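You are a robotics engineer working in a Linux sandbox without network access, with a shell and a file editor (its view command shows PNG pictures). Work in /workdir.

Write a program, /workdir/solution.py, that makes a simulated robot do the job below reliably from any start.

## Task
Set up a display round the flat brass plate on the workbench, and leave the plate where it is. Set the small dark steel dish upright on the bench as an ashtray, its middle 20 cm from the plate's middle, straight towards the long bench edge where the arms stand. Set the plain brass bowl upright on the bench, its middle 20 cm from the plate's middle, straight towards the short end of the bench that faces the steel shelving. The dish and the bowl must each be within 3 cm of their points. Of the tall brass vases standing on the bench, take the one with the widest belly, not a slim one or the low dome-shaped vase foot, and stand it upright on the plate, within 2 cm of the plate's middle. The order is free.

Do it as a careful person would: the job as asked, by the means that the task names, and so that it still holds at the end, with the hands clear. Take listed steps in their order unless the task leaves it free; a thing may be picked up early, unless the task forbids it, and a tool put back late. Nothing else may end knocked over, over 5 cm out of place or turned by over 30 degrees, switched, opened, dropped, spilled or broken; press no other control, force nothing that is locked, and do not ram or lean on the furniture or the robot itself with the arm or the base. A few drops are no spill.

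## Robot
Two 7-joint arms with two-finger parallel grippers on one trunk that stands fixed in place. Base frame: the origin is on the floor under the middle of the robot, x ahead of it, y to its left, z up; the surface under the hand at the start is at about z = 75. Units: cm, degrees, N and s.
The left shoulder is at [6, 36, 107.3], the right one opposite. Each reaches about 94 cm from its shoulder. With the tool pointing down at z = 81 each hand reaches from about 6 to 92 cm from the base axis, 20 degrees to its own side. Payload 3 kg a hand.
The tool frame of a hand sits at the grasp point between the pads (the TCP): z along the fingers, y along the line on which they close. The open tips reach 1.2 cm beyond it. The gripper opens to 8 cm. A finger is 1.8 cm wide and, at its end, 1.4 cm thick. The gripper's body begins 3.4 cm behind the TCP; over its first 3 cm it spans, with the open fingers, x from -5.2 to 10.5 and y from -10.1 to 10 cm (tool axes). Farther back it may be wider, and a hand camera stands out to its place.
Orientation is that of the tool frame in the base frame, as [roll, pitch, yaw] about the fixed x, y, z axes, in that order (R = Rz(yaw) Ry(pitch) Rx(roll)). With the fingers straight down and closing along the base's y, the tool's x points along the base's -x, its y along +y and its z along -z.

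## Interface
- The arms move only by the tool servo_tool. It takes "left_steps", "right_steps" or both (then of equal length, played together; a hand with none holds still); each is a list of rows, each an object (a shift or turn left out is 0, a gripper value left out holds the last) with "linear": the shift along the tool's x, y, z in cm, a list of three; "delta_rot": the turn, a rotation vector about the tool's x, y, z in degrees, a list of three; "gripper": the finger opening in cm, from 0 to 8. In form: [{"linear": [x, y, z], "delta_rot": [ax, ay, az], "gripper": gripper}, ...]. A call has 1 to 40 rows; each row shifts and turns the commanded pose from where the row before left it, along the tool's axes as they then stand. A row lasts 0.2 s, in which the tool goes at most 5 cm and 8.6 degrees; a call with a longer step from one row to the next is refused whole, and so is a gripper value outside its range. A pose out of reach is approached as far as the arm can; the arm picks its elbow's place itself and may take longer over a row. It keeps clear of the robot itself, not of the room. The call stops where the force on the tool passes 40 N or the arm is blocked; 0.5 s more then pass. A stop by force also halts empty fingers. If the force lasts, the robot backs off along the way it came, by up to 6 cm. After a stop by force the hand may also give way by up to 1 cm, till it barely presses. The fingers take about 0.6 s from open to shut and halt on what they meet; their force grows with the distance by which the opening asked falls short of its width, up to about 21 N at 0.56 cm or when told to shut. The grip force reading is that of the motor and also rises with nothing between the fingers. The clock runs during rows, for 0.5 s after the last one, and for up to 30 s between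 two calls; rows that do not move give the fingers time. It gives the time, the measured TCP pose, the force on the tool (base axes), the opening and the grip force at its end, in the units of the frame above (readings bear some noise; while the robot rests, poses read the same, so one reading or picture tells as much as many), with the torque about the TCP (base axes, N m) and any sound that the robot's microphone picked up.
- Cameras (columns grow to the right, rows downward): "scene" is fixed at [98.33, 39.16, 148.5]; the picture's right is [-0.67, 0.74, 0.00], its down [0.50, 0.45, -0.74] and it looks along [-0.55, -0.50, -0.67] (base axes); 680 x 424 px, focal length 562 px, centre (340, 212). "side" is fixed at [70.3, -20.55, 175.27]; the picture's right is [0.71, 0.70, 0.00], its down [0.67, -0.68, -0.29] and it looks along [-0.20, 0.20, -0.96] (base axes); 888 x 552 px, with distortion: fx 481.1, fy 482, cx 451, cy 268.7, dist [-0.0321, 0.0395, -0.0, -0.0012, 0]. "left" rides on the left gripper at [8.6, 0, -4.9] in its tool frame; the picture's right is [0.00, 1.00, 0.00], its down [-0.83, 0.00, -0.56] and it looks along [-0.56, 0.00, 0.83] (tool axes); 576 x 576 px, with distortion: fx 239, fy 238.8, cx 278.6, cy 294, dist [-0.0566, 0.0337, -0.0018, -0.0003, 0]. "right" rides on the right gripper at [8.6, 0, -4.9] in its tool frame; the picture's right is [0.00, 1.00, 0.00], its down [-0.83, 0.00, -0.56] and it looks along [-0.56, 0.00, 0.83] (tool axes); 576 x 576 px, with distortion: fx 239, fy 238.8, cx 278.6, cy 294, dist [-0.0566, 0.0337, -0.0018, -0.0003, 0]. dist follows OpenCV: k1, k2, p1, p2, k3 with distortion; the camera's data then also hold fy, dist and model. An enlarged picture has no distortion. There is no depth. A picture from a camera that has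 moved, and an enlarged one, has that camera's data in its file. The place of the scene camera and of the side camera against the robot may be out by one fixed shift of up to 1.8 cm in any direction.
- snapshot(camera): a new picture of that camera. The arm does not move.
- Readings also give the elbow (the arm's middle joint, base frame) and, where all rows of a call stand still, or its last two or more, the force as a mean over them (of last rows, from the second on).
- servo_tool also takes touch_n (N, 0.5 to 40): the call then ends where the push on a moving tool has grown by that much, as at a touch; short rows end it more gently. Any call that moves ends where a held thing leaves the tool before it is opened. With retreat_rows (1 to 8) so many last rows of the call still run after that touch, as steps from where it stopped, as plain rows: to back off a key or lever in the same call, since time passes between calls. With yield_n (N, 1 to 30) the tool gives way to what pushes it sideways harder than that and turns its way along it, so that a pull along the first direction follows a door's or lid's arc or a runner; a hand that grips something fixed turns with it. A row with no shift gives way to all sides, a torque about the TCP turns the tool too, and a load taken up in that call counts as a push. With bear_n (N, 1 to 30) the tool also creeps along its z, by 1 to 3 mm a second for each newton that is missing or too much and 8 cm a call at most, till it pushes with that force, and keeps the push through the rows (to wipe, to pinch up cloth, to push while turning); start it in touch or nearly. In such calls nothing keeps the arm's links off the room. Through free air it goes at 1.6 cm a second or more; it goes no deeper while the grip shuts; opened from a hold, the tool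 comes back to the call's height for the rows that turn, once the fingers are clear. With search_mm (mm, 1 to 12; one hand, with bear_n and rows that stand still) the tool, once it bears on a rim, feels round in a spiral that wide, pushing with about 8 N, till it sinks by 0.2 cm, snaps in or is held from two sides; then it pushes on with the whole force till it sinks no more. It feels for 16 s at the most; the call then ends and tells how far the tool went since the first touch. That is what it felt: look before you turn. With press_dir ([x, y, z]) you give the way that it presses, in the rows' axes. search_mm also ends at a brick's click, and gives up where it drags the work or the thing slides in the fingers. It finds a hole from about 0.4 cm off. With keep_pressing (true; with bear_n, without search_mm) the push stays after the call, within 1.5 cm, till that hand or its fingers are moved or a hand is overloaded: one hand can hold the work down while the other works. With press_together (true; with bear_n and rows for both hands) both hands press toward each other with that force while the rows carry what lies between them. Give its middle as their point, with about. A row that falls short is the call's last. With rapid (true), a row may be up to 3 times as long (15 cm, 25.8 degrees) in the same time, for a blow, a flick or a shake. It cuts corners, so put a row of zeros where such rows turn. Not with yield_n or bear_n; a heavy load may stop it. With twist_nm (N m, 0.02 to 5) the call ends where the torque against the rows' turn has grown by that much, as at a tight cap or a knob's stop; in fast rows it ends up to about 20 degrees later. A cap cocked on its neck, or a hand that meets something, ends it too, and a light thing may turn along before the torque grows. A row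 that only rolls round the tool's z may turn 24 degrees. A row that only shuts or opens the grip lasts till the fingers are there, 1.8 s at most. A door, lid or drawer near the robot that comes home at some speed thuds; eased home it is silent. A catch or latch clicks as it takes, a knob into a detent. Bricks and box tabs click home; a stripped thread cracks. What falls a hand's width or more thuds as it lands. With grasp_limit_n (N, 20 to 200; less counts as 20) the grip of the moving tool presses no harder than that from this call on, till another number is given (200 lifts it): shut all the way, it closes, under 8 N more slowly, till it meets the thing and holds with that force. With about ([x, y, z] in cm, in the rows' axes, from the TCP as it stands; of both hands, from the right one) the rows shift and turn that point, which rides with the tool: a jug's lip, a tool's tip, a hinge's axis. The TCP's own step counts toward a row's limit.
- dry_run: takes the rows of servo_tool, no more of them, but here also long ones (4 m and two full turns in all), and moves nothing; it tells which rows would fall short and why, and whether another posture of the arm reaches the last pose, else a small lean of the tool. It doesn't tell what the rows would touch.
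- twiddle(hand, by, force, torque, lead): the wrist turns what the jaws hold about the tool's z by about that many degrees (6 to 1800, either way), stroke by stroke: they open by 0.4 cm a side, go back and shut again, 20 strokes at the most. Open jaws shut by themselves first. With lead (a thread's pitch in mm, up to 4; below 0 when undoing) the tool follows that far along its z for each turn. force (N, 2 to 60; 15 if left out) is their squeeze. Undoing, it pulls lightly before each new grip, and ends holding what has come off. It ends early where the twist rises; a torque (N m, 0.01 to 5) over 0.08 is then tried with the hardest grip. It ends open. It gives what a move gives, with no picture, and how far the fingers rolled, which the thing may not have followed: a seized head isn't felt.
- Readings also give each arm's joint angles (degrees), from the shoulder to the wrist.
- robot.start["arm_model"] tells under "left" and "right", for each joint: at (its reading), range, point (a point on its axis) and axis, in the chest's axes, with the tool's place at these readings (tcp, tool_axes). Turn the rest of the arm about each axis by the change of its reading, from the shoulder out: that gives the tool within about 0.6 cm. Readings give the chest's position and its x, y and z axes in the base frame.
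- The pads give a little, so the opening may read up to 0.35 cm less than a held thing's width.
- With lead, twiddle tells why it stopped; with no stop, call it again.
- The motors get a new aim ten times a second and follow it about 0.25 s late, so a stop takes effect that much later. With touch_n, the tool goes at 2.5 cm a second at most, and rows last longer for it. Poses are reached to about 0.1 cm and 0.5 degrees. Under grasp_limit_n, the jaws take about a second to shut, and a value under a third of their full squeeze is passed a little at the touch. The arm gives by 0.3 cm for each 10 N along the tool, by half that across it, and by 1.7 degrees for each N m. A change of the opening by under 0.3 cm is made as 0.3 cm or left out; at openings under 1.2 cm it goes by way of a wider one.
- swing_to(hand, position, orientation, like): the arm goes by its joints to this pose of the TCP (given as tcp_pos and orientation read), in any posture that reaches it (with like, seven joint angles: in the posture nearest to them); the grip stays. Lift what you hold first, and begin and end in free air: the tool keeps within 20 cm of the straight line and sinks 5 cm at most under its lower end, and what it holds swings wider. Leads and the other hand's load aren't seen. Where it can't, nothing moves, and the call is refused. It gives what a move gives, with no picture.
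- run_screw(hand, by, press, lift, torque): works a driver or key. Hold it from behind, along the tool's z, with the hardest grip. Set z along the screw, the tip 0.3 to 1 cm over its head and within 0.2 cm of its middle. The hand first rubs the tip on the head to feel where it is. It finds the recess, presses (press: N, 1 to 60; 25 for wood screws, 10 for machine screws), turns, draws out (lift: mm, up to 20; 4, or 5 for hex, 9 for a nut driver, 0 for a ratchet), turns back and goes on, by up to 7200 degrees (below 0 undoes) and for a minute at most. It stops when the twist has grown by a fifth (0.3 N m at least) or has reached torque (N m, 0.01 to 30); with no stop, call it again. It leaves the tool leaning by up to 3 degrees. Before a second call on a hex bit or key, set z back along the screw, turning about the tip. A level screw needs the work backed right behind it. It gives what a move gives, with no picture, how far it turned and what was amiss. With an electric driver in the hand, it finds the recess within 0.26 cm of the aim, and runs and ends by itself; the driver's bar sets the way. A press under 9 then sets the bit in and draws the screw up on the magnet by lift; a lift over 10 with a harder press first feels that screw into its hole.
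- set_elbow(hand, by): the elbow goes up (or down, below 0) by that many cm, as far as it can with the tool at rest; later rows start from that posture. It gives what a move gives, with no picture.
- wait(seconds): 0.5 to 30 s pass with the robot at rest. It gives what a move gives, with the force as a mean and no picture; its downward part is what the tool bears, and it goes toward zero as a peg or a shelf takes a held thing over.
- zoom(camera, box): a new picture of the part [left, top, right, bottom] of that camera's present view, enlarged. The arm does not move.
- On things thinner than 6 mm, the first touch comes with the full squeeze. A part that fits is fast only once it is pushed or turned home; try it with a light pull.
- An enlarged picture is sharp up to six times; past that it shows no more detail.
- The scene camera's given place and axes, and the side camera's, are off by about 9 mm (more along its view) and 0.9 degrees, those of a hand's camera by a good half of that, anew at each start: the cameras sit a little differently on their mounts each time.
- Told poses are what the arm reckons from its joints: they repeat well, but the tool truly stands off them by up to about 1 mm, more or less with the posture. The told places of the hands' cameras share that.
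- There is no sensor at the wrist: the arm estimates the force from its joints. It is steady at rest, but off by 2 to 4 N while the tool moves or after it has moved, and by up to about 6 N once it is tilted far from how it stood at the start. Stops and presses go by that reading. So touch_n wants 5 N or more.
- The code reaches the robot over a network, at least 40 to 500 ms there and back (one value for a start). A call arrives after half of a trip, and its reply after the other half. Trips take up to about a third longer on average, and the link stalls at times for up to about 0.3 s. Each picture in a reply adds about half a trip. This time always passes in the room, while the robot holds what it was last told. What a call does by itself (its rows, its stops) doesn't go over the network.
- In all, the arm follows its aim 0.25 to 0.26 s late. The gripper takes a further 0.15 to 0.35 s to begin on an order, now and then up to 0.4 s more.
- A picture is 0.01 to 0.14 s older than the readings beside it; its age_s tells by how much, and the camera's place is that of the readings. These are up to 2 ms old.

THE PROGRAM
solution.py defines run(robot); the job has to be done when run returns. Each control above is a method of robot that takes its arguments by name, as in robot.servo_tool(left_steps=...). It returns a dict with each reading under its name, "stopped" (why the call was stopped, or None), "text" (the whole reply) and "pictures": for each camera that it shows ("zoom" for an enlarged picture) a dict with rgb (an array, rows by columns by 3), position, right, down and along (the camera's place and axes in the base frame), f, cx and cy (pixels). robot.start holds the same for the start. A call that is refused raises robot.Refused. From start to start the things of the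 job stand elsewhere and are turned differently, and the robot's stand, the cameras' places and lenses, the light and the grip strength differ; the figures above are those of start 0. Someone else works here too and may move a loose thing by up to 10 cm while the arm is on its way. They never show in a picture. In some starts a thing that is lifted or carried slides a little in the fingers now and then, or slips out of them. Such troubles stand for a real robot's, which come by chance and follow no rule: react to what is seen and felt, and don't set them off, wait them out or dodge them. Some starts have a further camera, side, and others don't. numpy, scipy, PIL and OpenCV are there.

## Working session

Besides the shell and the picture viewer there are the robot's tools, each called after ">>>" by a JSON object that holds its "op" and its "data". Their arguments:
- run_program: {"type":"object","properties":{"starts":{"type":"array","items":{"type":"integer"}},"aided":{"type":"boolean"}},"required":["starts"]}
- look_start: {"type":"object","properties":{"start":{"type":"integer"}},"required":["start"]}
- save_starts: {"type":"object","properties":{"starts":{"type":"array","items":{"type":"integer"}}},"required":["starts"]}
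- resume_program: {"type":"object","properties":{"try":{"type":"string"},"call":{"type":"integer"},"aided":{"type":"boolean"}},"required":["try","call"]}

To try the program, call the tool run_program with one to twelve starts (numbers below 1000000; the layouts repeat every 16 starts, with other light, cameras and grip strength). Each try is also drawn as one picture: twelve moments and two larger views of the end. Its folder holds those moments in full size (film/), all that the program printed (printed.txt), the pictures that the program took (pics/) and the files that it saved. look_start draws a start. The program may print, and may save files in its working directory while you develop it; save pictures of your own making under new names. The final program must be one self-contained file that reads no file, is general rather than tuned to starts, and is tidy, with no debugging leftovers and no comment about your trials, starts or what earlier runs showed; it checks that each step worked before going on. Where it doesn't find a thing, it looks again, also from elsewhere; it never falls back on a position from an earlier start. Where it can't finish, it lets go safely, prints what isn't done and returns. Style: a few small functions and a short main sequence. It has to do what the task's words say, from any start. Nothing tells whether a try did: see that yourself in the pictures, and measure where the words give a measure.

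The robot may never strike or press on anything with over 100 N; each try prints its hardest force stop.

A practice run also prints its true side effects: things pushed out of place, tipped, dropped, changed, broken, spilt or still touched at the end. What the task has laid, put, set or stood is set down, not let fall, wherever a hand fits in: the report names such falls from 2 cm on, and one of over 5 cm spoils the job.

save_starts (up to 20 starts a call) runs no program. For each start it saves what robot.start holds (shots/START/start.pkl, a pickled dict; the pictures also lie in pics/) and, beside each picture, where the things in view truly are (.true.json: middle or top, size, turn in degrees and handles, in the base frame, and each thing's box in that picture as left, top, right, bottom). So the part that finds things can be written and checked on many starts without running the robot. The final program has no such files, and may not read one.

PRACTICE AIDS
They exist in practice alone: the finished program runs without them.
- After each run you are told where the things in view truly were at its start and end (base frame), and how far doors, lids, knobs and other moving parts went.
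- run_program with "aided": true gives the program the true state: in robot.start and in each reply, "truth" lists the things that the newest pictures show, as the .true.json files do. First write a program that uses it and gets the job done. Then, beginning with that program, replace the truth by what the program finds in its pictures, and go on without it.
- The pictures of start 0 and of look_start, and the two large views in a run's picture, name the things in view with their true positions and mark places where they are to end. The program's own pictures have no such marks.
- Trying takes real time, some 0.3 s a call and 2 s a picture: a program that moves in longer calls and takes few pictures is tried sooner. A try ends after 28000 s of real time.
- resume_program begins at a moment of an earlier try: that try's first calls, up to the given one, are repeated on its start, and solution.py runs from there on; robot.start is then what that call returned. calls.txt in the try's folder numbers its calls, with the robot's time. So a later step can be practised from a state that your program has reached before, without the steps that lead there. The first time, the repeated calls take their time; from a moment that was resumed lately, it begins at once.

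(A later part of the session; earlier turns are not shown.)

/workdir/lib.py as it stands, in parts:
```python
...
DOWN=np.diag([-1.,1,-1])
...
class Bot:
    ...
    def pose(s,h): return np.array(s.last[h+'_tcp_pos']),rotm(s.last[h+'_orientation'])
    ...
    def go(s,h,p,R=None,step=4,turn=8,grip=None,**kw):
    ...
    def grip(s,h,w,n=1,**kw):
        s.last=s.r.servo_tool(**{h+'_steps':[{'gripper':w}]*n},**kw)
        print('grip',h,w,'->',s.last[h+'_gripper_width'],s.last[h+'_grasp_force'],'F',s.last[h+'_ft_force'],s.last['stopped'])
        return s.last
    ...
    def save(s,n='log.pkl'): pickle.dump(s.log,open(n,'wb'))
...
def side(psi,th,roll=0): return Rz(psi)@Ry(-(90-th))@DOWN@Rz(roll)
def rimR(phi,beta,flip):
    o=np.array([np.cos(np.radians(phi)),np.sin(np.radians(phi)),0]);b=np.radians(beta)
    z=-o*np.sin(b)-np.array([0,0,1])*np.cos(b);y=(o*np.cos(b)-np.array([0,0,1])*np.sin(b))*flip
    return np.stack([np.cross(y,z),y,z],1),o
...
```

>>> {"op": "run_program", "data": {"starts": [0], "aided": true}}

```text
start 0: the program ran to its end; ended at 37 s after 35 calls; force stops 0; side effects: none; picture: runs/004_start0/film.png
truly, at the start (base frame, cm): dark steel dish middle [37.3, -9.2, 76.1], turned -96.0 degrees; workbench left end top [47.0, -2.0, 75.0], turned -90.0 degrees; plain brass bowl middle [55.5, -20.1, 78.0], turned -99.0 degrees; wide brass vase middle [74.3, -16.8, 90.6], turned 146.0 degrees; plain brass plate middle [55.0, 6.2, 76.0], turned -90.0 degrees; red-banded punch middle [41.1, -37.7, 81.9], turned 45.0 degrees; blue-banded punch middle [41.5, -42.1, 81.9], turned 88.0 degrees; green-banded punch middle [41.5, -46.3, 81.9], turned 143.0 degrees; wooden-handled scriber middle [49.6, -46.8, 75.6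], turned -87.0 degrees; wooden punch block middle [41.5, -44.0, 77.7], turned -90.0 degrees; large brass vase foot middle [77.4, -47.8, 84.8], turned -70.0 degrees
truly, at the end (base frame, cm): dark steel dish middle [37.3, -9.2, 76.1], turned -96.0 degrees; workbench left end top [47.0, -2.0, 75.0], turned -90.0 degrees; plain brass bowl middle [55.5, -20.1, 78.0], turned -99.0 degrees; wide brass vase middle [54.9, 6.5, 91.0], turned 161.0 degrees; plain brass plate middle [55.0, 6.2, 76.0], turned -90.0 degrees; red-banded punch middle [41.1, -37.7, 81.9], turned 45.0 degrees; blue-banded punch middle [41.5, -42.1, 81.9], turned 88.0 degrees
s in reach', 'every row is in reach': ''}
{'stopped': None, 'text': 'right hand would fall short: row 1, 2 (row 1: the arm is stretched; short by 26.9 cm and 0.0 degrees; no clear posture reaches the last pose from here)', 'right hand would fall short': 'row 1, 2 (row 1: the arm is stretched; short by 26.9 cm and 0.0 degrees; no clear posture reaches the last pose from here)'}
go right [ 66.38 -28.11 115.  ] err [ 0.08 -0.09  0.  ] 0.4 stop None q [24.6, -2.5, -28.5, 125.9, 93.3, 55.2, -121.2] F [-1.3, 1.7, -1.7] T [0.23, -0.23, 0.19] w 8.01 0.2 []
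go right [ 66.38 -28.11 100.2 ] err [-0.1   0.03  0.09] 0.3 stop None q [21.5, 13.3, -27.6, 128.9, 106.9, 64.7, -139.1] F [-0.8, 1.1, -1.2] T [0.47, -0.12, 0.49] w 8.01 0.1 []
go right [ 70.81 -21.78  98.13] err [-0.05 -0.01 -0.04] 0.2 stop None q [26.8, 22.3, -26.0, 120.0, 115.0, 61.7, -138.2] F [-1.4, -0.2, -2.1] T [0.56, -0.18, 0.33] w 8.01 0.1 []
go right [ 74.13 -17.04  96.58] err [ 0.11  0.05 -0.04] 0.3 stop None q [28.2, 29.3, -23.0, 111.5, 119.4, 58.4, -137.0] F [-1.8, -1.0, -2.5] T [0.53, -0.31, 0.45] w 8.01 0.1 []
   TRUTH [74.3, -16.8, 90.6] tilt 0 [75.0, 106.3] yaw 146.0
grip right 0 -> 3.74 20.8 F [-3.1, 0.9, -2.8] None
   TRUTH [74.3, -16.8, 90.7] tilt 0 [75.0, 106.3] yaw 146.0
go right [ 74.13 -17.04 100.08] err [-0.03 -0.03 -0.05] 0.5 stop None q [28.9, 25.1, -23.4, 112.2, 116.5, 56.0, -134.2] F [-0.2, 1.0, -12.1] T [0.64, -0.1, 0.14] w 3.74 21.3 []
   TRUTH [74.3, -16.9, 94.1] tilt 0 [78.5, 109.8] yaw 146.0
go right [ 54.9    5.93 100.08] err [0.09 0.   0.1 ] 0.2 stop None q [43.9, 13.2, -9.5, 126.1, 127.8, 45.9, -145.8] F [0.1, 0.1, -9.7] T [0.58, -0.2, 0.43] w 3.74 21.1 []
   TRUTH [55.0, 6.2, 94.3] tilt 1 [78.5, 110.0] yaw 161.0
go right [54.9   5.93 96.58] err [-0.06  0.04  0.37] 0.1 stop stopped in row 13 (right hand): the force on the tool changed by as much as was asked; the commanded pose now lies on the row's line, as far along as the tool got q [43.4, 16.8, -9.3, 126.2, 130.4, 48.7, -149.5] F [-1.4, 1.4, -7.6] T [0.28, -0.3, 0.25] w 3.74 20.4 []
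   TRUTH [54.9, 6.2, 91.1] tilt 1 [75.4, 106.8] yaw 161.0
grip right 8 -> 7.97 0.1 F [-1.4, 0.8, -1.1] None
   TRUTH [54.9, 6.5, 91.0] tilt 0 [75.4, 106.7] yaw 161.0
go right [ 50.94  -4.96 100.38] err [ 0.   -0.01 -0.06] 0.4 stop None q [37.7, 0.3, -13.4, 143.5, 119.3, 53.1, -147.6] F [-2.2, 1.2, -1.7] T [0.62, -0.3, 0.19] w 7.97 0.1 []
   TRUTH [54.9, 6.5, 91.0] tilt 0 [75.4, 106.7] yaw 161.0
grip right 0 -> 0.0 13.9 F [-1.8, 0.8, -1.5] None
```

```bash
cd /workdir && python3 - <<'E'
from lib import *
L=pickle.load(open('runs/004_start0/log.pkl','rb'))
a=np.hstack([cv2.resize(p['rgb'][::-1,::-1,::-1],(400,400)) for t,p,r in L if t=='pre'])
b=np.hstack([cv2.resize(p['rgb'][:,:,::-1],(800,499)) for t,p,r in L if t=='z'])
cv2.imwrite('v/a.png',np.vstack([a,b]))
E
```

```text
(no output)
```

View /workdir/v/a.png

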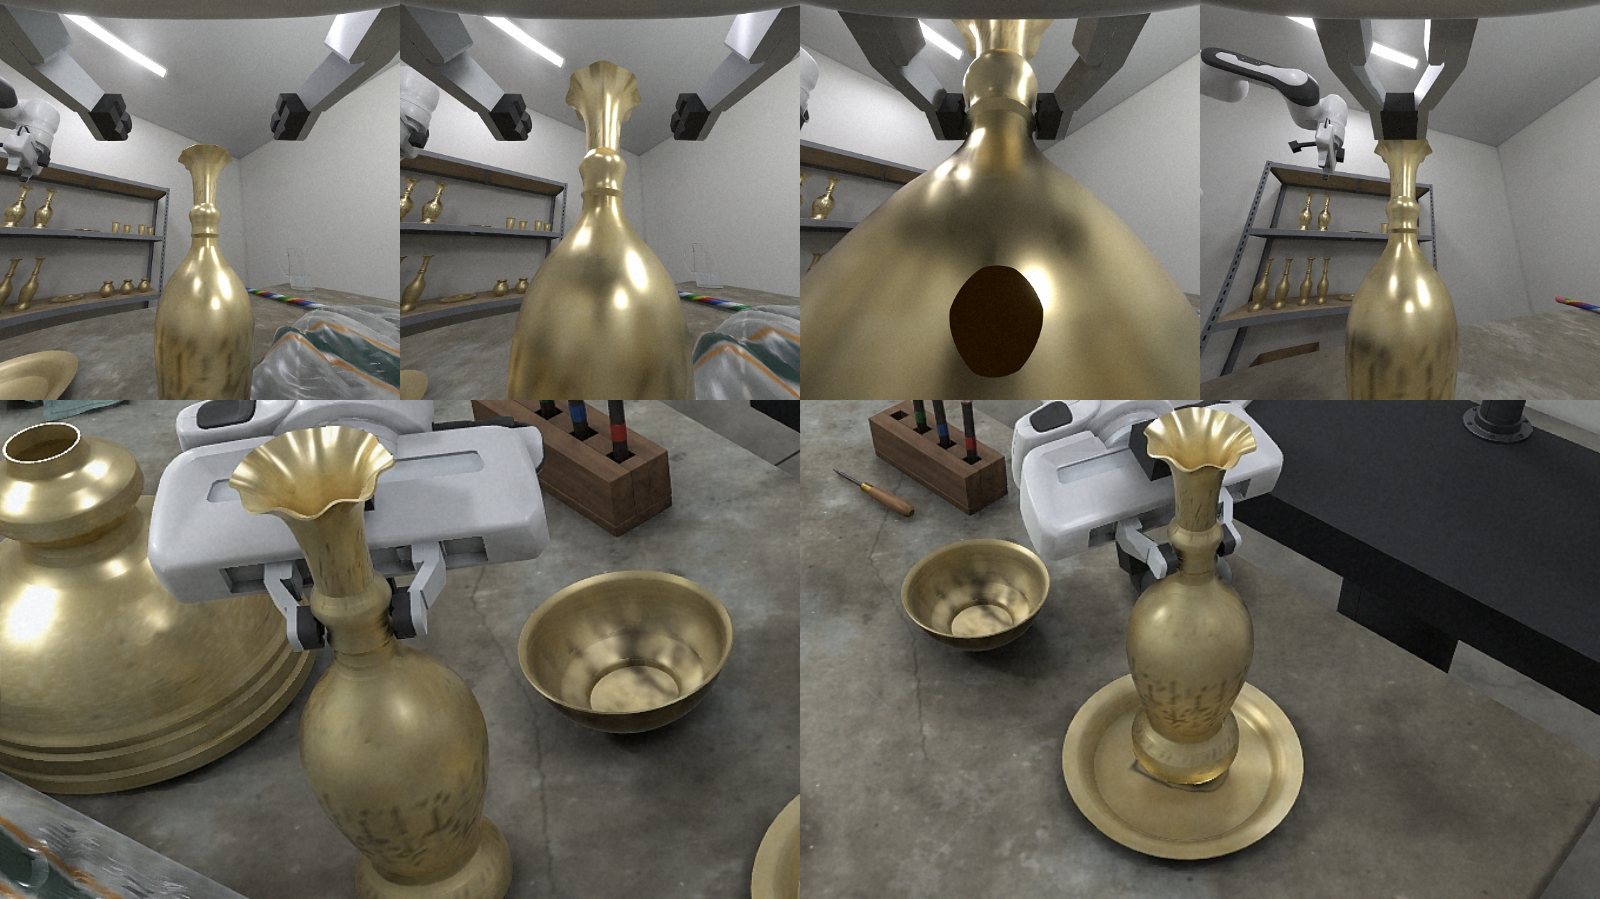

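```bash
cd /workdir && cat > aided1.py <<'E'
import sys; sys.path.insert(0,'/workdir')
from lib import *
NAMES={'dish':'dark steel dish','bowl':'plain brass bowl','plate':'plain brass plate','vase':'wide brass vase'}
SIZE={'dish':(5.4,2.3),'bowl':(7.2,6),'plate':(10.5,2.1),'vase':(5,31.3)}
RIM={'dish':(20,5.0,2.2,3.0),'bowl':(17.5,6.4,4.6,4.0)}
SH={'left':np.array([6,36,107.3]),'right':np.array([6,-36,107.3])}
HAND=np.array([[0,y,z,2.4] for y in(-8,-4,0,4,8) for z in(-5.7,-8)]+[[0,0,z,6] for z in(-14,-21,-28)]+[[0,7,-13,4],[0,-7,-13,4],[-4.2,0,-6.6,2.3],[9.6,0,-6.7,2.2],[0,3,0,1.5],[0,-3,0,1.5]])
W={}
def see(b,h,tag):
    r=b.r.snapshot(camera=h)
    T={k:t for k,n in NAMES.items() for t in r['truth'] if t['name']==n}
    b.log.append(dict(tag=tag,hand=h,pic=r['pictures'][h],truth=T,pose=b.pose(h),w=b.last[h+'_gripper_width']))
    for k,t in T.items():
        c=np.array(t['centre'])
        if k in W and np.linalg.norm(c[:2]-W[k][:2])>.5 or t['tilt']>2: print('  SEE',tag,k,W.get(k),'->',c,'tilt',t['tilt'],t['foot_top_z'])
        W[k]=c
def clear(p,R,skip,extra=None):
    P=p+HAND[:,:3]@R.T;r=HAND[:,3]
    if extra is not None: P=np.vstack([P,extra[:3]]);r=np.r_[r,extra[3]]
    return min([(np.maximum(np.linalg.norm(P[:,:2]-W[k][:2],axis=1)-SIZE[k][0],P[:,2]-75-SIZE[k][1])-r).min() for k in W if k!=skip])
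def best(h,k,c,flip=None,near=None):
    beta,r,hh,_=RIM[k];out=[]
    for phi in range(-60,241,15):
      for f in (1,-1):
        if flip and f!=flip: continue
        yaw=(phi-90*f+180)%360-180
        R,o=rimR(phi,beta,f);g=np.r_[c[:2],75+hh]+r*o
        w=g-20.7*R[:,2]-SH[h];d=np.linalg.norm(w[:2]);q7=yaw-np.degrees(np.arctan2(w[1],w[0]))
        if not -170<q7<100: continue
        cl=min(clear(g,R,k),clear(g-11*R[:,2],R,k))
        out.append((-min(cl,4)*3+max(0,d-68)+max(0,42-d)*.5+abs(phi-(near or 100))*.02,phi,f,cl,d))
    return min(out)
def survey(b,tag):
    for h in('right','left'):
        p,R=b.pose(h)
        if p[2]<116: b.go(h,[p[0],p[1],118])
    b.go('left',[46,20,122],DOWN);b.go('right',[46,-24,122],DOWN)
    see(b,'left',tag);see(b,'right',tag)
def rim(b,k,goal):
    h='left';beta,r,hh,op=RIM[k]
    b.go('right',[38,-52,122],DOWN)
    for it in range(3):
        c=W[k].copy();_,phi,f,cl,d=best(h,k,c);print('PICK',k,phi,f,cl,d)
        R,o=rimR(phi,beta,f);g=np.r_[c[:2],75+hh]+r*o;pre=g-11*R[:,2]
        if b.pose(h)[0][2]<110: b.go(h,np.r_[b.pose(h)[0][:2],113])
        b.go(h,np.r_[pre[:2],113],R,grip=op);see(b,h,k+'_high');b.go(h,pre,R);see(b,h,k+'_pre')
        if np.linalg.norm(c-W[k])>.6: continue
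        b.go(h,g-4*R[:,2],R,step=2);see(b,h,k+'_near')
        if np.linalg.norm(c-W[k])<.6: break
    b.go(h,g,R,step=1,touch_n=8);see(b,h,k+'_at');b.grip(h,0)
    up=np.array([0,0,4.])
    b.go(h,g+up,R,step=1);see(b,h,k+'_held')
    _,phi2,f,cl,d=best(h,k,goal,f,phi);print('PLACE',k,phi2,f,cl,d)
    R2,o2=rimR(phi2,beta,f);g2=np.r_[goal[:2],75+hh]+r*o2
    if k=='bowl':
        via=np.array([min(g[0],W['vase'][0]-18+r*o[0]),max(g[1]+1,W['vase'][1]+8+r*o[1]),g[2]]);b.go(h,via+up,R,step=2)
    if b.last[h+'_gripper_width']>.2 and not b.last['stopped']: b.go(h,g2+up,R2,step=2)
    see(b,h,k+'_held')
    if b.last[h+'_gripper_width']>.2 and not b.last['stopped']:
        b.go(h,g2-[0,0,.5],R2,step=.5,touch_n=8);see(b,h,k+'_down')
    else: print('LOST',b.last['text'][:300])
    b.grip(h,op);p,R=b.pose(h);b.go(h,p-11*R[:,2],step=2);see(b,h,k+'_after');b.go(h,np.r_[b.pose(h)[0][:2],118],grip=8)
def vase(b,goal):
    h='right';k='vase'
    b.go('left',[42,32,118],DOWN)
    az=lambda c:np.degrees(np.arctan2(*(c[:2]-SH[h][:2])[::-1]))+42
    for it in range(3):
        c=W[k].copy();R=side(az(c),15);g=np.r_[c[:2],96.5]-.3*R[:,2];pre=g-15*R[:,2]
        if b.pose(h)[0][2]>110: b.go(h,np.r_[pre[:2],121],R,grip=8)
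        else: p,R0=b.pose(h);b.go(h,p-8*R0[:,2]);b.go(h,np.r_[b.pose(h)[0][:2],121]);b.go(h,np.r_[pre[:2],121],R)
        b.go(h,pre,R);see(b,h,k+'_pre')
        if np.linalg.norm(c-W[k])>.4: continue
        b.go(h,g-7*R[:,2],R,step=2);see(b,h,k+'_near')
        if np.linalg.norm(c-W[k])<.4: break
    b.go(h,g,R,step=1,touch_n=8);see(b,h,k+'_at');b.grip(h,0)
    up=np.array([0,0,3.5]);b.go(h,g+up,R,step=.7);see(b,h,k+'_held')
    R2=side(az(goal),15);g2=np.r_[goal[:2],96.5]-.3*R2[:,2]
    if b.last[h+'_gripper_width']>2 and not b.last['stopped']: b.go(h,g2+up,R2,step=1.5)
    see(b,h,k+'_held');see(b,'left',k+'_watch')
    if b.last[h+'_gripper_width']>2 and not b.last['stopped']:
        b.go(h,g2,R2,step=.4,touch_n=8);see(b,h,k+'_down')
    else: print('LOST',b.last['text'][:300])
    b.grip(h,8);p,R=b.pose(h);b.go(h,p-15*R[:,2],step=2);see(b,h,k+'_after');b.go(h,np.r_[b.pose(h)[0][:2],121])
def run(robot):
    b=Bot(robot);W.clear()
    try:
        for it in range(6):
            survey(b,'survey')
            G={'bowl':W['plate']+[0,20,0],'dish':W['plate']-[20,0,0],'vase':W['plate']}
            todo=[k for k in G if np.linalg.norm((W[k]-G[k])[:2])>1.5]
            print('TODO',todo,{k:np.linalg.norm((W[k]-G[k])[:2]).round(1) for k in G})
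            if not todo: break
            k=todo[0]
            if k=='vase':
                if W[k][2]<88: break
                vase(b,G[k])
            else: rim(b,k,G[k])
    finally: b.save()
E
cp aided1.py solution.py
```

```text
(no output)
```

>>> {"op": "run_program", "data": {"starts": [1,2,3,4,5,6], "aided": true}}

```text
start 1: the program ran to its end; ended at 135 s after 79 calls; force stops 0; side effects: none; picture: runs/005_start1/film.png
truly, at the start (base frame, cm): dark steel dish middle [41.1, -4.8, 76.1], turned 162.0 degrees; workbench left end top [52.0, -7.0, 75.0], turned -90.0 degrees; plain brass bowl middle [46.9, -27.4, 78.0], turned -171.0 degrees; wide brass vase middle [80.8, -27.3, 90.6], turned 2.0 degrees; plain brass plate middle [64.4, 1.2, 76.0], turned -90.0 degrees; red-banded punch middle [46.1, -42.7, 81.9], turned 45.0 degrees; blue-banded punch middle [46.5, -47.1, 81.9], turned 88.0 degrees; green-banded punch middle [46.5, -51.3, 81.9], turned 143.0 degrees; wooden punch block middle [46.5, -49.0, 77.7], turned -90.0 degrees; wooden-handled scriber middle [54.6, -51.8, 75.6], turned -87.0 degrees
truly, at the end (base frame, cm): dark steel dish middle [44.6, 1.5, 76.1], turned 165.0 degrees; workbench left end top [52.0, -7.0, 75.0], turned -90.0 degrees; plain brass bowl middle [65.5, 21.3, 78.0], turned -160.0 degrees; wide brass vase middle [64.4, 1.1, 91.0], turned 28.0 degrees; plain brass plate middle [64.4, 1.2, 76.0], turned -90.0 degrees; red-banded punch middle [46.1, -42.7, 81.9], turned 45.0 degrees
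(32.9)}
go left [ 42.  32. 118.] err [-0.04  0.06  0.  ] 0.2 stop None q [-17.3, -38.1, 18.0, 136.3, 11.0, 80.7, -4.6] F [1.0, -1.3, 0.5] T [0.27, -0.05, 0.09] w 7.94 0.1 []
go right [ 71.03 -38.39 121.  ] err [0.09 0.02 0.  ] 0.2 stop None q [30.0, 3.1, -44.9, 113.3, 88.9, 61.1, -111.1] F [-1.6, -1.1, 1.4] T [0.23, 0.02, -0.23] w 8.0 0.1 []
go right [ 71.03 -38.39 100.46] err [-0.01 -0.05  0.04] 0.3 stop None q [24.0, 23.7, -42.0, 119.8, 108.7, 72.8, -133.7] F [-1.0, -1.4, 1.1] T [0.36, 0.14, -0.06] w 8.0 0.1 []
go right [ 76.14 -32.59  98.39] err [-0.07 -0.05 -0.11] 0.4 stop None q [25.3, 31.2, -36.9, 111.3, 115.1, 68.3, -132.2] F [-2.6, -1.8, -0.1] T [0.24, 0.12, 0.07] w 8.0 0.1 []
go right [ 80.61 -27.52  96.58] err [-0.03  0.05  0.03] 0.3 stop None q [25.8, 38.6, -32.8, 101.6, 120.1, 64.3, -130.1] F [-2.7, -2.4, 2.1] T [0.07, -0.06, -0.21] w 8.0 0.1 []
grip right 0 -> 3.72 43.1 F [-2.2, -2.7, 1.9] None
go right [ 80.61 -27.52 100.08] err [ 0.07 -0.    0.04] 0.2 stop None q [28.0, 35.5, -35.3, 101.9, 117.6, 63.1, -126.6] F [-2.0, -0.5, -9.3] T [0.26, 0.03, -0.22] w 3.72 42.7 []
go right [ 64.32   0.92 100.08] err [-0.17  0.02  0.03] 0.2 stop None q [45.3, 23.2, -24.0, 115.1, 113.5, 59.4, -134.6] F [-1.4, -2.5, -9.0] T [0.47, 0.16, -0.05] w 3.72 43.1 []
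  SEE vase_held vase [ 80.8 -27.3  94.1] -> [64.2  1.2 94.1] tilt 0 [78.5, 109.8]
go right [64.32  0.92 96.58] err [ 0.03 -0.08  0.43] 0.2 stop stopped in row 9 (right hand): the force on the tool changed by as much as was asked; the commanded pose now lies on the row's line, as far along as the tool got q [45.9, 27.3, -25.2, 114.5, 116.3, 61.9, -137.2] F [-3.6, -0.7, -4.1] T [0.19, 0.06, -0.29] w 3.72 42.9 []
grip right 8 -> 8.0 0.0 F [-3.6, -0.5, 0.5] None
go right [ 60.49 -13.19 100.82] err [-0.03  0.14  0.03] 0.0 stop None q [38.8, 11.9, -31.3, 130.3, 102.2, 68.5, -138.6] F [-1.9, 0.9, 0.3] T [0.15, 0.05, -0.26] w 8.0 0.0 []
go right [ 60.46 -13.05 121.  ] err [ 0.12 -0.02  0.04] 0.1 stop None q [38.9, -8.3, -28.0, 124.2, 84.1, 58.2, -112.6] F [-1.1, -0.2, -2.0] T [0.23, -0.11, -0.23] w 8.0 0.2 []
go left [ 46.  20. 122.] err [-0.06  0.01 -0.05] 0.1 stop None q [-14.7, -27.3, 28.9, 120.5, 12.8, 84.1, 10.0] F [0.4, -0.3, 0.3] T [0.38, 0.06, 0.18] w 7.94 0.2 []
go right [ 46. -24. 122.] err [-0.02 -0.05  0.06] 0.3 stop None q [5.7, -25.8, 8.8, 122.5, 3.6, 83.2, 13.3] F [-0.4, 1.2, -0.3] T [0.13, 0.0, 0.02] w 8.0 0.0 []
TODO [] {'bowl': np.float64(1.1), 'dish': np.float64(0.4), 'vase': np.float64(0.1)}

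start 2: the program ran to its end; ended at 207 s after 135 calls; force stops 0; side effects: none; picture: runs/005_start2/film.png
truly, at the start (base frame, cm): dark steel dish middle [41.0, -13.0, 76.1], turned -90.0 degrees; workbench left end top [52.0, -2.0, 75.0], turned -90.0 degrees; plain brass bowl middle [52.0, -24.0, 78.0], turned -90.0 degrees; wide brass vase middle [72.1, -15.5, 90.6], turned -15.0 degrees; plain brass plate middle [63.0, 7.0, 76.0], turned -90.0 degrees; red-banded punch middle [46.1, -37.7, 81.9], turned 45.0 degrees; blue-banded punch middle [46.5, -42.1, 81.9], turned 88.0 degrees; green-banded punch middle [46.5, -46.3, 81.9], turned 143.0 degrees; wooden punch block middle [46.5, -44.0, 77.7], turned -90.0 degrees; wooden-handled scriber middle [54.6, -46.8, 75.6], turned -87.0 degrees
truly, at the end (base frame, cm): dark steel dish middle [42.9, 7.3, 76.1], turned -102.0 degrees; workbench left end top [52.0, -2.0, 75.0], turned -90.0 degrees; plain brass bowl middle [63.0, 27.2, 78.0], turned -91.0 degrees; wide brass vase middle [72.1, -15.5, 90.6], turned -15.0 degrees; plain brass plate middle [63.0, 7.0, 76.0], turned -90.0 degrees; green-banded punch middle [46.5, -46.3, 81.9], turned 143.0 degrees; blue-banded punch middle [46.5, -42.1, 81.9], turned 88.0 degrees; red-banded punch middle [46.1, -37.7, 81.9], turned 45.0 degrees
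.1 stop None q [6.9, -26.0, 7.7, 122.7, 3.3, 83.1, 13.4] F [-0.4, 0.7, 0.1] T [-0.02, -0.03, -0.06] w 8.01 0.1 []
TODO ['dish', 'vase'] {'bowl': np.float64(0.2), 'dish': np.float64(17.2), 'vase': np.float64(24.3)}
go right [ 38. -52. 122.] err [ 0.09  0.17 -0.1 ] 0.1 stop None q [-2.6, -38.2, -16.9, 130.8, -10.5, 86.3, -15.3] F [-0.5, 0.1, 0.0] T [-0.14, 0.01, 0.02] w 8.01 0.1 []
PICK dish 105 -1 4.567209313472783 46.097607999520086
go left [ 37.73  -1.44 113.  ] err [ 0.06 -0.   -0.09] 0.2 stop None q [57.4, -21.3, -9.3, 137.8, 7.4, 45.4, -121.1] F [-2.3, -1.0, 1.6] T [0.06, -0.15, 0.23] w 2.96 0.0 []
go left [37.73 -1.44 87.54] err [-0.03  0.05  0.02] 0.4 stop None q [62.8, 8.8, -8.2, 146.0, 52.4, 10.5, -160.5] F [-1.0, -0.5, 2.9] T [0.03, -0.13, 0.06] w 2.96 0.0 []
go left [38.35 -3.75 80.96] err [-0.08 -0.05 -0.05] 0.3 stop None q [60.2, 22.9, -2.1, 136.1, 72.5, 6.6, -178.0] F [-2.1, -2.9, 1.6] T [0.37, -0.05, 0.15] w 2.96 0.1 []
go left [38.71 -5.07 77.2 ] err [0.08 0.05 0.01] 0.1 stop None q [55.9, 30.4, 2.9, 129.7, 81.9, 4.3, -188.0] F [-1.7, 0.4, 1.5] T [-0.13, -0.04, 0.04] w 2.96 0.2 []
grip left 0 -> 0.42 43.5 F [-2.1, 0.3, 4.8] None
go left [38.71 -5.07 81.2 ] err [-0.13  0.06 -0.41] 0.7 stop None q [61.1, 24.1, -2.9, 134.7, 68.0, 6.9, -173.0] F [-2.8, -1.5, -0.6] T [0.22, -0.15, 0.16] w 0.26 43.5 []
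  SEE dish_held dish [40.  -9.9 76.1] -> [39.6 -9.7 78.5] tilt 14 [75.9, 81.1]
PLACE dish 90 -1 4.195940559265591 40.68528719175508
go left [43.  12.  81.2] err [ 0.1  -0.15  0.12] 0.4 stop None q [35.2, 14.4, 0.6, 146.7, 66.7, 17.1, -208.3] F [-0.5, -3.1, 0.8] T [0.28, 0.03, 0.08] w 0.26 43.1 []
  SEE dish_held dish [39.6 -9.7 78.5] -> [42.9  7.1 79. ] tilt 14 [76.5, 81.6]
go left [43.  12.  76.7] err [0.08 0.   2.03] 1.3 stop stopped in row 8 (left hand): the force on the tool changed by as much as was asked; the commanded pose now lies on the row's line, as far along as the tool got q [4.4, 21.8, 30.1, 145.9, 63.1, 8.2, -211.0] F [-1.8, -2.2, 4.0] T [-0.25, -0.11, 0.1] w 0.27 43.0 []
  SEE dish_down dish [42.9  7.1 79. ] -> [42.8  7.1 76.7] tilt 10 [74.5, 79.0]
grip left 3.0 -> 2.96 0.0 F [-2.2, -1.7, 1.2] None
go left [43.07 15.85 88.93] err [-0.03 -0.04 -0.03] 0.3 stop None q [3.2, -2.3, 24.6, 154.2, 47.3, 26.1, -195.1] F [-1.5, -1.7, 0.6] T [0.16, -0.13, 0.02] w 2.96 0.1 []
go left [ 43.04  15.81 118.  ] err [-0.06 -0.14 -0.02] 0.3 stop None q [0.8, -31.4, 16.5, 134.5, 29.4, 72.4, -173.0] F [-2.3, -2.2, 0.8] T [0.17, -0.1, 0.08] w 7.97 0.0 []

start 3: the program ran to its end; ended at 123 s after 79 calls; force stops 0; side effects: none; picture: runs/005_start3/film.png
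truly, at the start (base frame, cm): dark steel dish middle [40.7, -15.7, 76.1], turned -2.0 degrees; workbench left end top [52.0, 3.0, 75.0], turned -90.0 degrees; plain brass bowl middle [57.7, -17.9, 78.0], turned -83.0 degrees; wide brass vase middle [74.0, -10.4, 90.6], turned -163.0 degrees; plain brass plate middle [62.6, 11.6, 76.0], turned -90.0 degrees; red-banded punch middle [46.1, -32.7, 81.9], turned 45.0 degrees; blue-banded punch middle [46.5, -37.1, 81.9], turned 88.0 degrees; green-banded punch middle [46.5, -41.3, 81.9], turned 143.0 degrees; wooden punch block middle [46.5, -39.0, 77.7], turned -90.0 degrees; wooden-handled scriber middle [54.6, -41.8, 75.6], turned -87.0 degrees
truly, at the end (base frame, cm): dark steel dish middle [42.7, 11.7, 76.1], turned -21.0 degrees; workbench left end top [52.0, 3.0, 75.0], turned -90.0 degrees; plain brass bowl middle [61.7, 31.7, 78.0], turned -93.0 degrees; wide brass vase middle [62.6, 11.7, 91.0], turned -138.0 degrees; plain brass plate middle [62.6, 11.6, 76.0], turned -90.0 degrees; red-banded punch middle [46.1, -32.7, 81.9], turned 45.0 degrees; blue-banded punch middle [46.5, -37.1, 81.9], turned 88.0 degrees; green-banded punch middle [46.5, -41.3, 81.9], turned 143.0 degrees
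o left [ 42.  32. 118.] err [ 0.03  0.03 -0.02] 0.3 stop None q [-122.3, 48.0, 143.3, 135.1, -26.2, 86.6, 32.9] F [-0.6, 0.3, 0.7] T [0.03, -0.23, 0.03] w 8.01 0.0 []
go right [ 67.21 -23.52 121.  ] err [ 0.   -0.07  0.02] 0.3 stop None q [37.3, -2.8, -37.5, 118.4, 85.7, 58.4, -111.7] F [-0.8, 0.4, 1.1] T [-0.23, -0.01, -0.03] w 8.01 0.0 []
go right [ 67.21 -23.52 100.46] err [-0.01  0.1  -0.02] 0.3 stop None q [34.4, 18.7, -38.1, 124.5, 106.2, 71.0, -136.5] F [-0.5, -0.4, 1.3] T [-0.15, -0.01, -0.09] w 8.01 0.1 []
go right [ 70.76 -16.66  98.39] err [ 0.03  0.02 -0.02] 0.1 stop None q [36.1, 26.2, -32.9, 116.5, 113.3, 67.0, -135.3] F [0.0, -1.6, 1.7] T [-0.25, 0.1, -0.08] w 8.01 0.0 []
go right [ 73.87 -10.66  96.58] err [ 0.01  0.02 -0.02] 0.2 stop None q [38.5, 33.9, -30.5, 107.5, 118.9, 63.5, -133.4] F [0.3, -0.9, 2.3] T [-0.28, 0.14, 0.01] w 8.01 0.0 []
grip right 0 -> 3.72 21.8 F [-0.7, 0.6, 1.8] None
go right [ 73.87 -10.66 100.08] err [ 0.07  0.01 -0.09] 0.4 stop None q [39.0, 30.3, -31.1, 107.6, 115.6, 62.0, -130.3] F [0.9, 0.4, -6.8] T [-0.24, 0.15, -0.09] w 3.72 22.1 []
go right [ 62.56  11.31 100.08] err [0.03 0.08 0.13] 0.4 stop None q [50.9, 30.0, -21.8, 104.6, 113.3, 57.5, -130.2] F [1.6, -1.5, -7.1] T [-0.32, -0.01, -0.03] w 3.71 22.4 []
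  SEE vase_held vase [ 74.1 -10.4  94. ] -> [62.6 11.8 94.2] tilt 1 [78.5, 110.0]
go right [62.56 11.31 96.58] err [0.   0.02 0.31] 0.5 stop stopped in row 10 (right hand): the force on the tool changed by as much as was asked; the commanded pose now lies on the row's line, as far along as the tool got q [51.0, 33.8, -22.6, 104.3, 116.2, 60.4, -133.5] F [-0.5, 0.2, -5.2] T [-0.39, -0.09, -0.15] w 3.59 19.7 []
grip right 8 -> 7.99 0.1 F [1.8, -0.3, 1.7] None
go right [ 60.59  -3.02 100.91] err [ 0.   -0.02 -0.11] 0.1 stop None q [44.3, 18.2, -27.6, 121.9, 104.1, 68.0, -135.6] F [0.8, -0.2, 1.4] T [-0.1, -0.04, -0.03] w 7.99 0.1 []
go right [ 60.59  -3.04 121.  ] err [ 0.03 -0.15  0.05] 0.1 stop None q [45.0, 0.0, -26.2, 116.0, 87.1, 59.9, -111.5] F [1.2, 0.2, 0.3] T [-0.01, 0.09, -0.08] w 7.99 0.1 []
go left [ 46.  20. 122.] err [0.01 0.   0.  ] 0.2 stop None q [-110.9, 30.4, 143.5, 120.0, -17.6, 85.5, 38.2] F [0.1, -0.1, 1.9] T [0.13, -0.09, -0.13] w 8.01 0.0 []
go right [ 46. -24. 122.] err [ 0.07 -0.09 -0.12] 0.3 stop None q [13.8, -25.5, 2.1, 122.9, 1.2, 82.6, 15.6] F [0.1, -0.8, 1.0] T [0.05, -0.11, -0.03] w 7.99 0.0 []
TODO [] {'bowl': np.float64(0.9), 'dish': np.float64(0.1), 'vase': np.float64(0.1)}

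start 4: the program ran to its end; ended at 116 s after 79 calls; force stops 0; side effects: none; picture: runs/005_start4/film.png
truly, at the start (base frame, cm): dark steel dish middle [37.6, -15.6, 76.1], turned -180.0 degrees; workbench left end top [52.0, -2.0, 75.0], turned -90.0 degrees; plain brass bowl middle [52.0, -24.0, 78.0], turned -90.0 degrees; wide brass vase middle [74.7, -22.9, 90.6], turned 175.0 degrees; plain brass plate middle [60.4, -4.3, 76.0], turned -90.0 degrees; red-banded punch middle [46.1, -37.7, 81.9], turned 45.0 degrees; blue-banded punch middle [46.5, -42.1, 81.9], turned 88.0 degrees; green-banded punch middle [46.5, -46.3, 81.9], turned 143.0 degrees; wooden punch block middle [46.5, -44.0, 77.7], turned -90.0 degrees; wooden-handled scriber middle [54.6, -46.8, 75.6], turned -87.0 degrees
truly, at the end (base frame, cm): dark steel dish middle [40.2, -3.9, 76.1], turned -179.0 degrees; workbench left end top [52.0, -2.0, 75.0], turned -90.0 degrees; plain brass bowl middle [60.0, 15.8, 78.0], turned -93.0 degrees; wide brass vase middle [60.4, -4.0, 91.0], turned -166.0 degrees; plain brass plate middle [60.4, -4.3, 76.0], turned -90.0 degrees; red-banded punch middle [46.1, -37.7, 81.9], turned 45.0 degrees; blue-banded punch middle [46.5, -42.1, 81.9], turned 88.0 degrees; green-banded punch middle [46.5, -46.3, 81.9], turned 143.0 degrees
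  32. 118.] err [0.04 0.04 0.02] 0.2 stop None q [-122.5, 48.0, 143.5, 135.2, -26.4, 86.6, 32.6] F [-0.5, -1.9, 0.7] T [0.23, -0.15, -0.09] w 7.95 0.1 []
go right [ 65.76 -34.67 121.  ] err [0.05 0.09 0.03] 0.1 stop None q [45.9, -11.3, -53.7, 123.3, 80.3, 53.0, -111.6] F [-4.3, -2.7, -0.4] T [0.1, -0.39, -0.38] w 8.01 0.0 []
go right [ 65.76 -34.67 100.46] err [ 0.07 -0.09 -0.02] 0.2 stop None q [40.6, 19.9, -56.5, 129.4, 107.4, 76.4, -136.4] F [-2.3, -3.0, 2.2] T [-0.02, -0.13, -0.17] w 8.01 0.1 []
go right [ 70.44 -28.52  98.39] err [-0.01  0.04  0.05] 0.2 stop None q [42.3, 28.0, -51.0, 122.4, 116.7, 73.8, -134.4] F [-2.9, -3.6, 1.3] T [-0.1, -0.25, -0.24] w 8.01 0.1 []
go right [ 74.52 -23.13  96.58] err [-0.    0.    0.04] 0.3 stop None q [41.7, 35.1, -45.4, 114.1, 123.3, 70.6, -132.8] F [-3.8, -3.4, 0.9] T [0.02, -0.33, -0.32] w 8.01 0.0 []
grip right 0 -> 3.75 27.1 F [-2.5, -3.5, 0.9] None
go right [ 74.52 -23.13 100.08] err [-0.03  0.02  0.01] 0.2 stop None q [44.5, 31.5, -48.4, 114.5, 120.3, 68.7, -129.9] F [-3.3, -1.9, -9.1] T [0.02, -0.42, -0.47] w 3.75 27.2 []
go right [ 60.31  -4.58 100.08] err [-0.06 -0.05  0.01] 0.3 stop None q [59.9, 17.2, -42.4, 127.7, 115.3, 63.9, -137.8] F [-3.1, -4.1, -7.2] T [-0.01, -0.31, -0.4] w 3.75 27.0 []
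  SEE vase_held vase [ 74.6 -22.8  94.1] -> [60.3 -4.2 94.2] tilt 0 [78.5, 109.8]
go right [60.31 -4.58 96.58] err [0.03 0.07 0.41] 0.3 stop stopped in row 9 (right hand): the force on the tool changed by as much as was asked; the commanded pose now lies on the row's line, as far along as the tool got q [58.0, 21.7, -40.6, 127.3, 118.3, 66.9, -140.4] F [-3.0, -3.5, -3.4] T [-0.1, -0.25, -0.46] w 3.75 26.7 []
grip right 8 -> 7.98 0.2 F [-2.6, -3.6, 2.0] None
go right [ 55.94 -18.39 100.82] err [-0.04  0.05  0.07] 0.0 stop None q [51.0, 3.4, -48.6, 140.7, 98.4, 68.2, -141.4] F [-3.3, -2.2, 0.7] T [-0.06, -0.07, -0.51] w 7.98 0.0 []
go right [ 55.9  -18.34 121.  ] err [-0.08 -0.05 -0.03] 0.4 stop None q [48.8, -23.6, -39.1, 135.2, 74.9, 50.4, -110.9] F [-3.4, -3.1, -0.6] T [-0.05, -0.26, -0.47] w 7.98 0.0 []
go left [ 46.  20. 122.] err [-0.04  0.   -0.01] 0.2 stop None q [-112.0, 30.2, 144.3, 120.2, -17.3, 85.3, 37.7] F [-0.8, -0.9, 0.9] T [0.05, -0.13, 0.1] w 7.95 0.0 []
go right [ 46. -24. 122.] err [ 0.05 -0.03  0.07] 0.4 stop None q [2.3, -26.3, 11.4, 122.8, 4.9, 82.8, 12.2] F [1.1, 0.0, 0.2] T [0.2, 0.04, -0.07] w 7.98 0.0 []
TODO [] {'bowl': np.float64(0.4), 'dish': np.float64(0.4), 'vase': np.float64(0.3)}

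start 5: the program ran to its end; ended at 108 s after 78 calls; force stops 0; side effects: none; picture: runs/005_start5/film.png
truly, at the start (base frame, cm): dark steel dish middle [47.2, 3.3, 76.1], turned 48.0 degrees; workbench left end top [57.0, -2.0, 75.0], turned -90.0 degrees; plain brass bowl middle [46.8, -21.8, 78.0], turned 100.0 degrees; wide brass vase middle [79.0, -13.2, 90.6], turned -28.0 degrees; plain brass plate middle [70.5, 6.0, 76.0], turned -90.0 degrees; red-banded punch middle [51.1, -37.7, 81.9], turned 45.0 degrees; blue-banded punch middle [51.5, -42.1, 81.9], turned 88.0 degrees; green-banded punch middle [51.5, -46.3, 81.9], turned 143.0 degrees
truly, at the end (base frame, cm): dark steel dish middle [50.5, 6.1, 76.1], turned 46.0 degrees; workbench left end top [57.0, -2.0, 75.0], turned -90.0 degrees; plain brass bowl middle [70.6, 26.3, 78.0], turned 102.0 degrees; wide brass vase middle [70.3, 6.0, 91.0], turned -12.0 degrees; plain brass plate middle [70.5, 6.0, 76.0], turned -90.0 degrees; red-banded punch middle [51.1, -37.7, 81.9], turned 45.0 degrees; blue-banded punch middle [51.5, -42.1, 81.9], turned 88.0 degrees
': np.float64(21.0)}
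go left [ 42.  32. 118.] err [ 0.03 -0.07 -0.03] 0.6 stop None q [-59.5, -57.1, 43.4, 133.8, 35.7, 93.8, -29.4] F [-0.3, -2.6, 1.5] T [0.19, 0.08, 0.0] w 8.0 0.1 []
go right [ 71.46 -25.91 121.  ] err [-0.04 -0.02 -0.01] 0.3 stop None q [35.5, 4.9, -39.7, 111.4, 89.5, 61.3, -111.1] F [-0.1, 1.7, -0.7] T [-0.21, -0.01, -0.37] w 8.0 0.1 []
go right [ 71.46 -25.91 100.46] err [-0.12 -0.02  0.06] 0.1 stop None q [32.8, 24.7, -39.7, 117.7, 108.5, 72.3, -133.0] F [1.4, 1.6, 2.0] T [-0.52, 0.2, -0.27] w 8.0 0.0 []
go right [ 75.4  -19.27  98.39] err [0.02 0.09 0.  ] 0.2 stop None q [34.0, 32.4, -34.5, 108.5, 114.9, 67.6, -131.1] F [3.1, 0.2, 0.9] T [-0.36, 0.0, -0.13] w 8.0 0.0 []
go right [ 78.85 -13.45  96.58] err [ 0.05 -0.   -0.01] 0.3 stop None q [35.8, 40.3, -32.3, 98.7, 120.0, 63.4, -128.4] F [0.3, 1.0, 2.0] T [-0.54, -0.04, -0.44] w 8.0 0.0 []
grip right 0 -> 3.74 33.7 F [-1.0, 1.6, 1.9] None
go right [ 78.85 -13.45 100.08] err [ 0.03 -0.09 -0.04] 0.2 stop None q [36.3, 36.8, -33.0, 99.1, 117.0, 62.5, -126.1] F [2.5, -0.1, -9.1] T [-0.07, 0.01, -0.05] w 3.74 34.5 []
go right [ 70.43   5.72 100.08] err [0.12 0.05 0.01] 0.3 stop None q [46.4, 35.9, -25.8, 97.5, 114.8, 59.2, -126.9] F [0.4, -0.2, -6.9] T [-0.49, -0.08, -0.25] w 3.74 34.2 []
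  SEE vase_held vase [ 79.  -13.3  94. ] -> [70.6  6.1 94.1] tilt 1 [78.4, 109.8]
go right [70.43  5.72 96.58] err [-0.08 -0.02  0.45] 0.4 stop stopped in row 9 (right hand): the force on the tool changed by as much as was asked; the commanded pose now lies on the row's line, as far along as the tool got q [46.6, 38.8, -26.2, 97.4, 117.0, 60.5, -128.7] F [0.3, 0.8, -3.0] T [-0.43, 0.05, -0.07] w 3.74 33.8 []
grip right 8 -> 8.0 0.0 F [0.9, 1.0, 0.5] None
go right [ 66.6   -8.24 100.93] err [ 0.05  0.   -0.08] 0.1 stop None q [41.0, 22.8, -30.9, 116.5, 106.3, 68.5, -132.8] F [2.7, 2.3, 0.9] T [-0.48, 0.09, -0.17] w 8.0 0.1 []
go right [ 66.65  -8.24 121.  ] err [0.05 0.04 0.06] 0.3 stop None q [44.8, 5.4, -32.8, 110.3, 89.1, 60.5, -109.9] F [1.6, 2.6, -0.4] T [-0.41, 0.05, -0.22] w 8.0 0.1 []
go left [ 46.  20. 122.] err [-0.01 -0.03 -0.04] 0.1 stop None q [-60.7, -54.0, 52.2, 117.3, 40.3, 99.8, -15.1] F [-0.9, -1.1, -1.0] T [0.19, 0.12, -0.01] w 8.0 0.1 []
go right [ 46. -24. 122.] err [ 0.11 -0.1   0.02] 0.1 stop None q [18.5, -25.5, -1.6, 122.8, -0.7, 82.6, 17.0] F [1.5, 1.0, -0.8] T [-0.12, 0.12, -0.1] w 8.0 0.0 []
TODO [] {'bowl': np.float64(0.3), 'dish': np.float64(0.1), 'vase': np.float64(0.2)}

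start 6: the program ran to its end; ended at 117 s after 79 calls; force stops 0; side effects: none; picture: runs/005_start6/film.png
truly, at the start (base frame, cm): dark steel dish middle [43.8, 13.5, 76.1], turned 48.0 degrees; workbench left end top [57.0, 3.0, 75.0], turned -90.0 degrees; plain brass bowl middle [45.5, -8.6, 78.0], turned 90.0 degrees; wide brass vase middle [80.9, -17.0, 90.6], turned -161.0 degrees; plain brass plate middle [68.5, 9.9, 76.0], turned -90.0 degrees; red-banded punch middle [51.1, -32.7, 81.9], turned 45.0 degrees; blue-banded punch middle [51.5, -37.1, 81.9], turned 88.0 degrees; green-banded punch middle [51.5, -41.3, 81.9], turned 143.0 degrees; wooden punch block middle [51.5, -39.0, 77.7], turned -90.0 degrees; wooden-handled scriber middle [59.6, -41.8, 75.6], turned -87.0 degrees
truly, at the end (base frame, cm): dark steel dish middle [48.6, 10.3, 76.1], turned 47.0 degrees; workbench left end top [57.0, 3.0, 75.0], turned -90.0 degrees; plain brass bowl middle [67.7, 29.3, 78.0], turned 81.0 degrees; wide brass vase middle [68.5, 9.6, 91.0], turned -139.0 degrees; plain brass plate middle [68.5, 9.9, 76.0], turned -90.0 degrees; red-banded punch middle [51.1, -32.7, 81.9], turned 45.0 degrees; blue-banded punch middle [51.5, -37.1, 81.9], turned 88.0 degrees; green-banded punch middle [51.5, -41.3, 81.9], turned 143.0 degrees
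left [ 42.  32. 118.] err [ 0.02  0.   -0.06] 0.2 stop None q [-71.3, -67.0, 46.5, 132.3, 42.9, 101.9, -38.3] F [-0.4, -1.4, -1.8] T [0.23, -0.15, 0.06] w 7.99 0.0 []
go right [ 72.69 -29.29 121.  ] err [0.06 0.08 0.01] 0.2 stop None q [31.9, 6.7, -39.3, 109.7, 90.6, 61.8, -110.7] F [-0.7, -3.2, -0.2] T [0.13, 0.15, 0.19] w 7.99 0.1 []
go right [ 72.69 -29.29 100.46] err [-0.12 -0.05  0.06] 0.2 stop None q [27.6, 25.2, -37.3, 116.0, 108.2, 71.2, -132.4] F [0.6, -2.0, -0.6] T [0.25, 0.11, 0.28] w 7.99 0.1 []
go right [ 76.98 -22.86  98.39] err [-0.    0.1  -0.06] 0.3 stop None q [30.2, 33.5, -33.9, 106.9, 115.1, 67.5, -130.5] F [-1.4, -3.4, -0.6] T [0.23, 0.03, 0.28] w 7.99 0.1 []
go right [ 80.74 -17.24  96.58] err [ 0.   -0.04 -0.09] 0.3 stop None q [30.7, 41.1, -30.3, 96.6, 119.3, 62.8, -128.6] F [-0.4, -2.6, 0.5] T [0.07, 0.19, 0.33] w 7.99 0.0 []
grip right 0 -> 3.59 39.0 F [-0.2, -3.0, 0.4] None
go right [ 80.74 -17.24 100.08] err [ 0.09 -0.04  0.  ] 0.2 stop None q [32.9, 38.1, -32.8, 97.0, 117.0, 62.1, -125.1] F [0.0, -2.6, -10.4] T [0.23, 0.11, 0.28] w 3.59 39.6 []
go right [ 68.44   9.62 100.08] err [0.14 0.06 0.11] 0.5 stop None q [47.0, 36.1, -22.6, 95.9, 113.6, 57.6, -126.3] F [-0.6, -3.5, -8.9] T [0.31, 0.18, 0.03] w 3.59 38.6 []
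  SEE vase_held vase [ 81.  -17.   94.2] -> [68.6  9.9 94.3] tilt 1 [78.6, 110.1]
go right [68.44  9.62 96.58] err [ 0.01 -0.15  0.36] 0.2 stop stopped in row 10 (right hand): the force on the tool changed by as much as was asked; the commanded pose now lies on the row's line, as far along as the tool got q [47.4, 39.3, -23.5, 95.8, 115.8, 59.5, -129.2] F [-1.2, -2.9, -4.6] T [0.23, 0.15, 0.22] w 3.59 38.7 []
grip right 8 -> 7.96 0.0 F [-0.9, -3.8, -0.2] None
go right [ 65.5   -4.59 100.84] err [ 0.05 -0.1   0.06] 0.0 stop None q [41.3, 23.2, -27.8, 115.2, 105.6, 67.9, -133.1] F [-1.5, -1.5, -1.4] T [0.34, 0.05, -0.01] w 7.96 0.0 []
go right [ 65.55  -4.69 121.  ] err [-0.02  0.06 -0.02] 0.2 stop None q [45.1, 6.5, -30.0, 109.1, 89.3, 60.9, -110.3] F [-1.1, -3.2, -0.6] T [0.38, 0.01, 0.13] w 7.96 0.1 []
go left [ 46.  20. 122.] err [-0.05  0.01  0.06] 0.2 stop None q [-71.3, -65.2, 51.7, 115.8, 48.8, 109.0, -22.9] F [-1.4, 0.9, -1.1] T [-0.25, -0.01, 0.02] w 7.99 0.1 []
go right [ 46. -24. 122.] err [ 0.09 -0.01 -0.01] 0.4 stop None q [18.9, -25.4, -1.7, 122.7, -0.8, 82.7, 17.1] F [0.4, -0.2, -0.2] T [-0.04, -0.05, 0.07] w 7.96 0.1 []
TODO [] {'bowl': np.float64(1.0), 'dish': np.float64(0.4), 'vase': np.float64(0.3)}
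```

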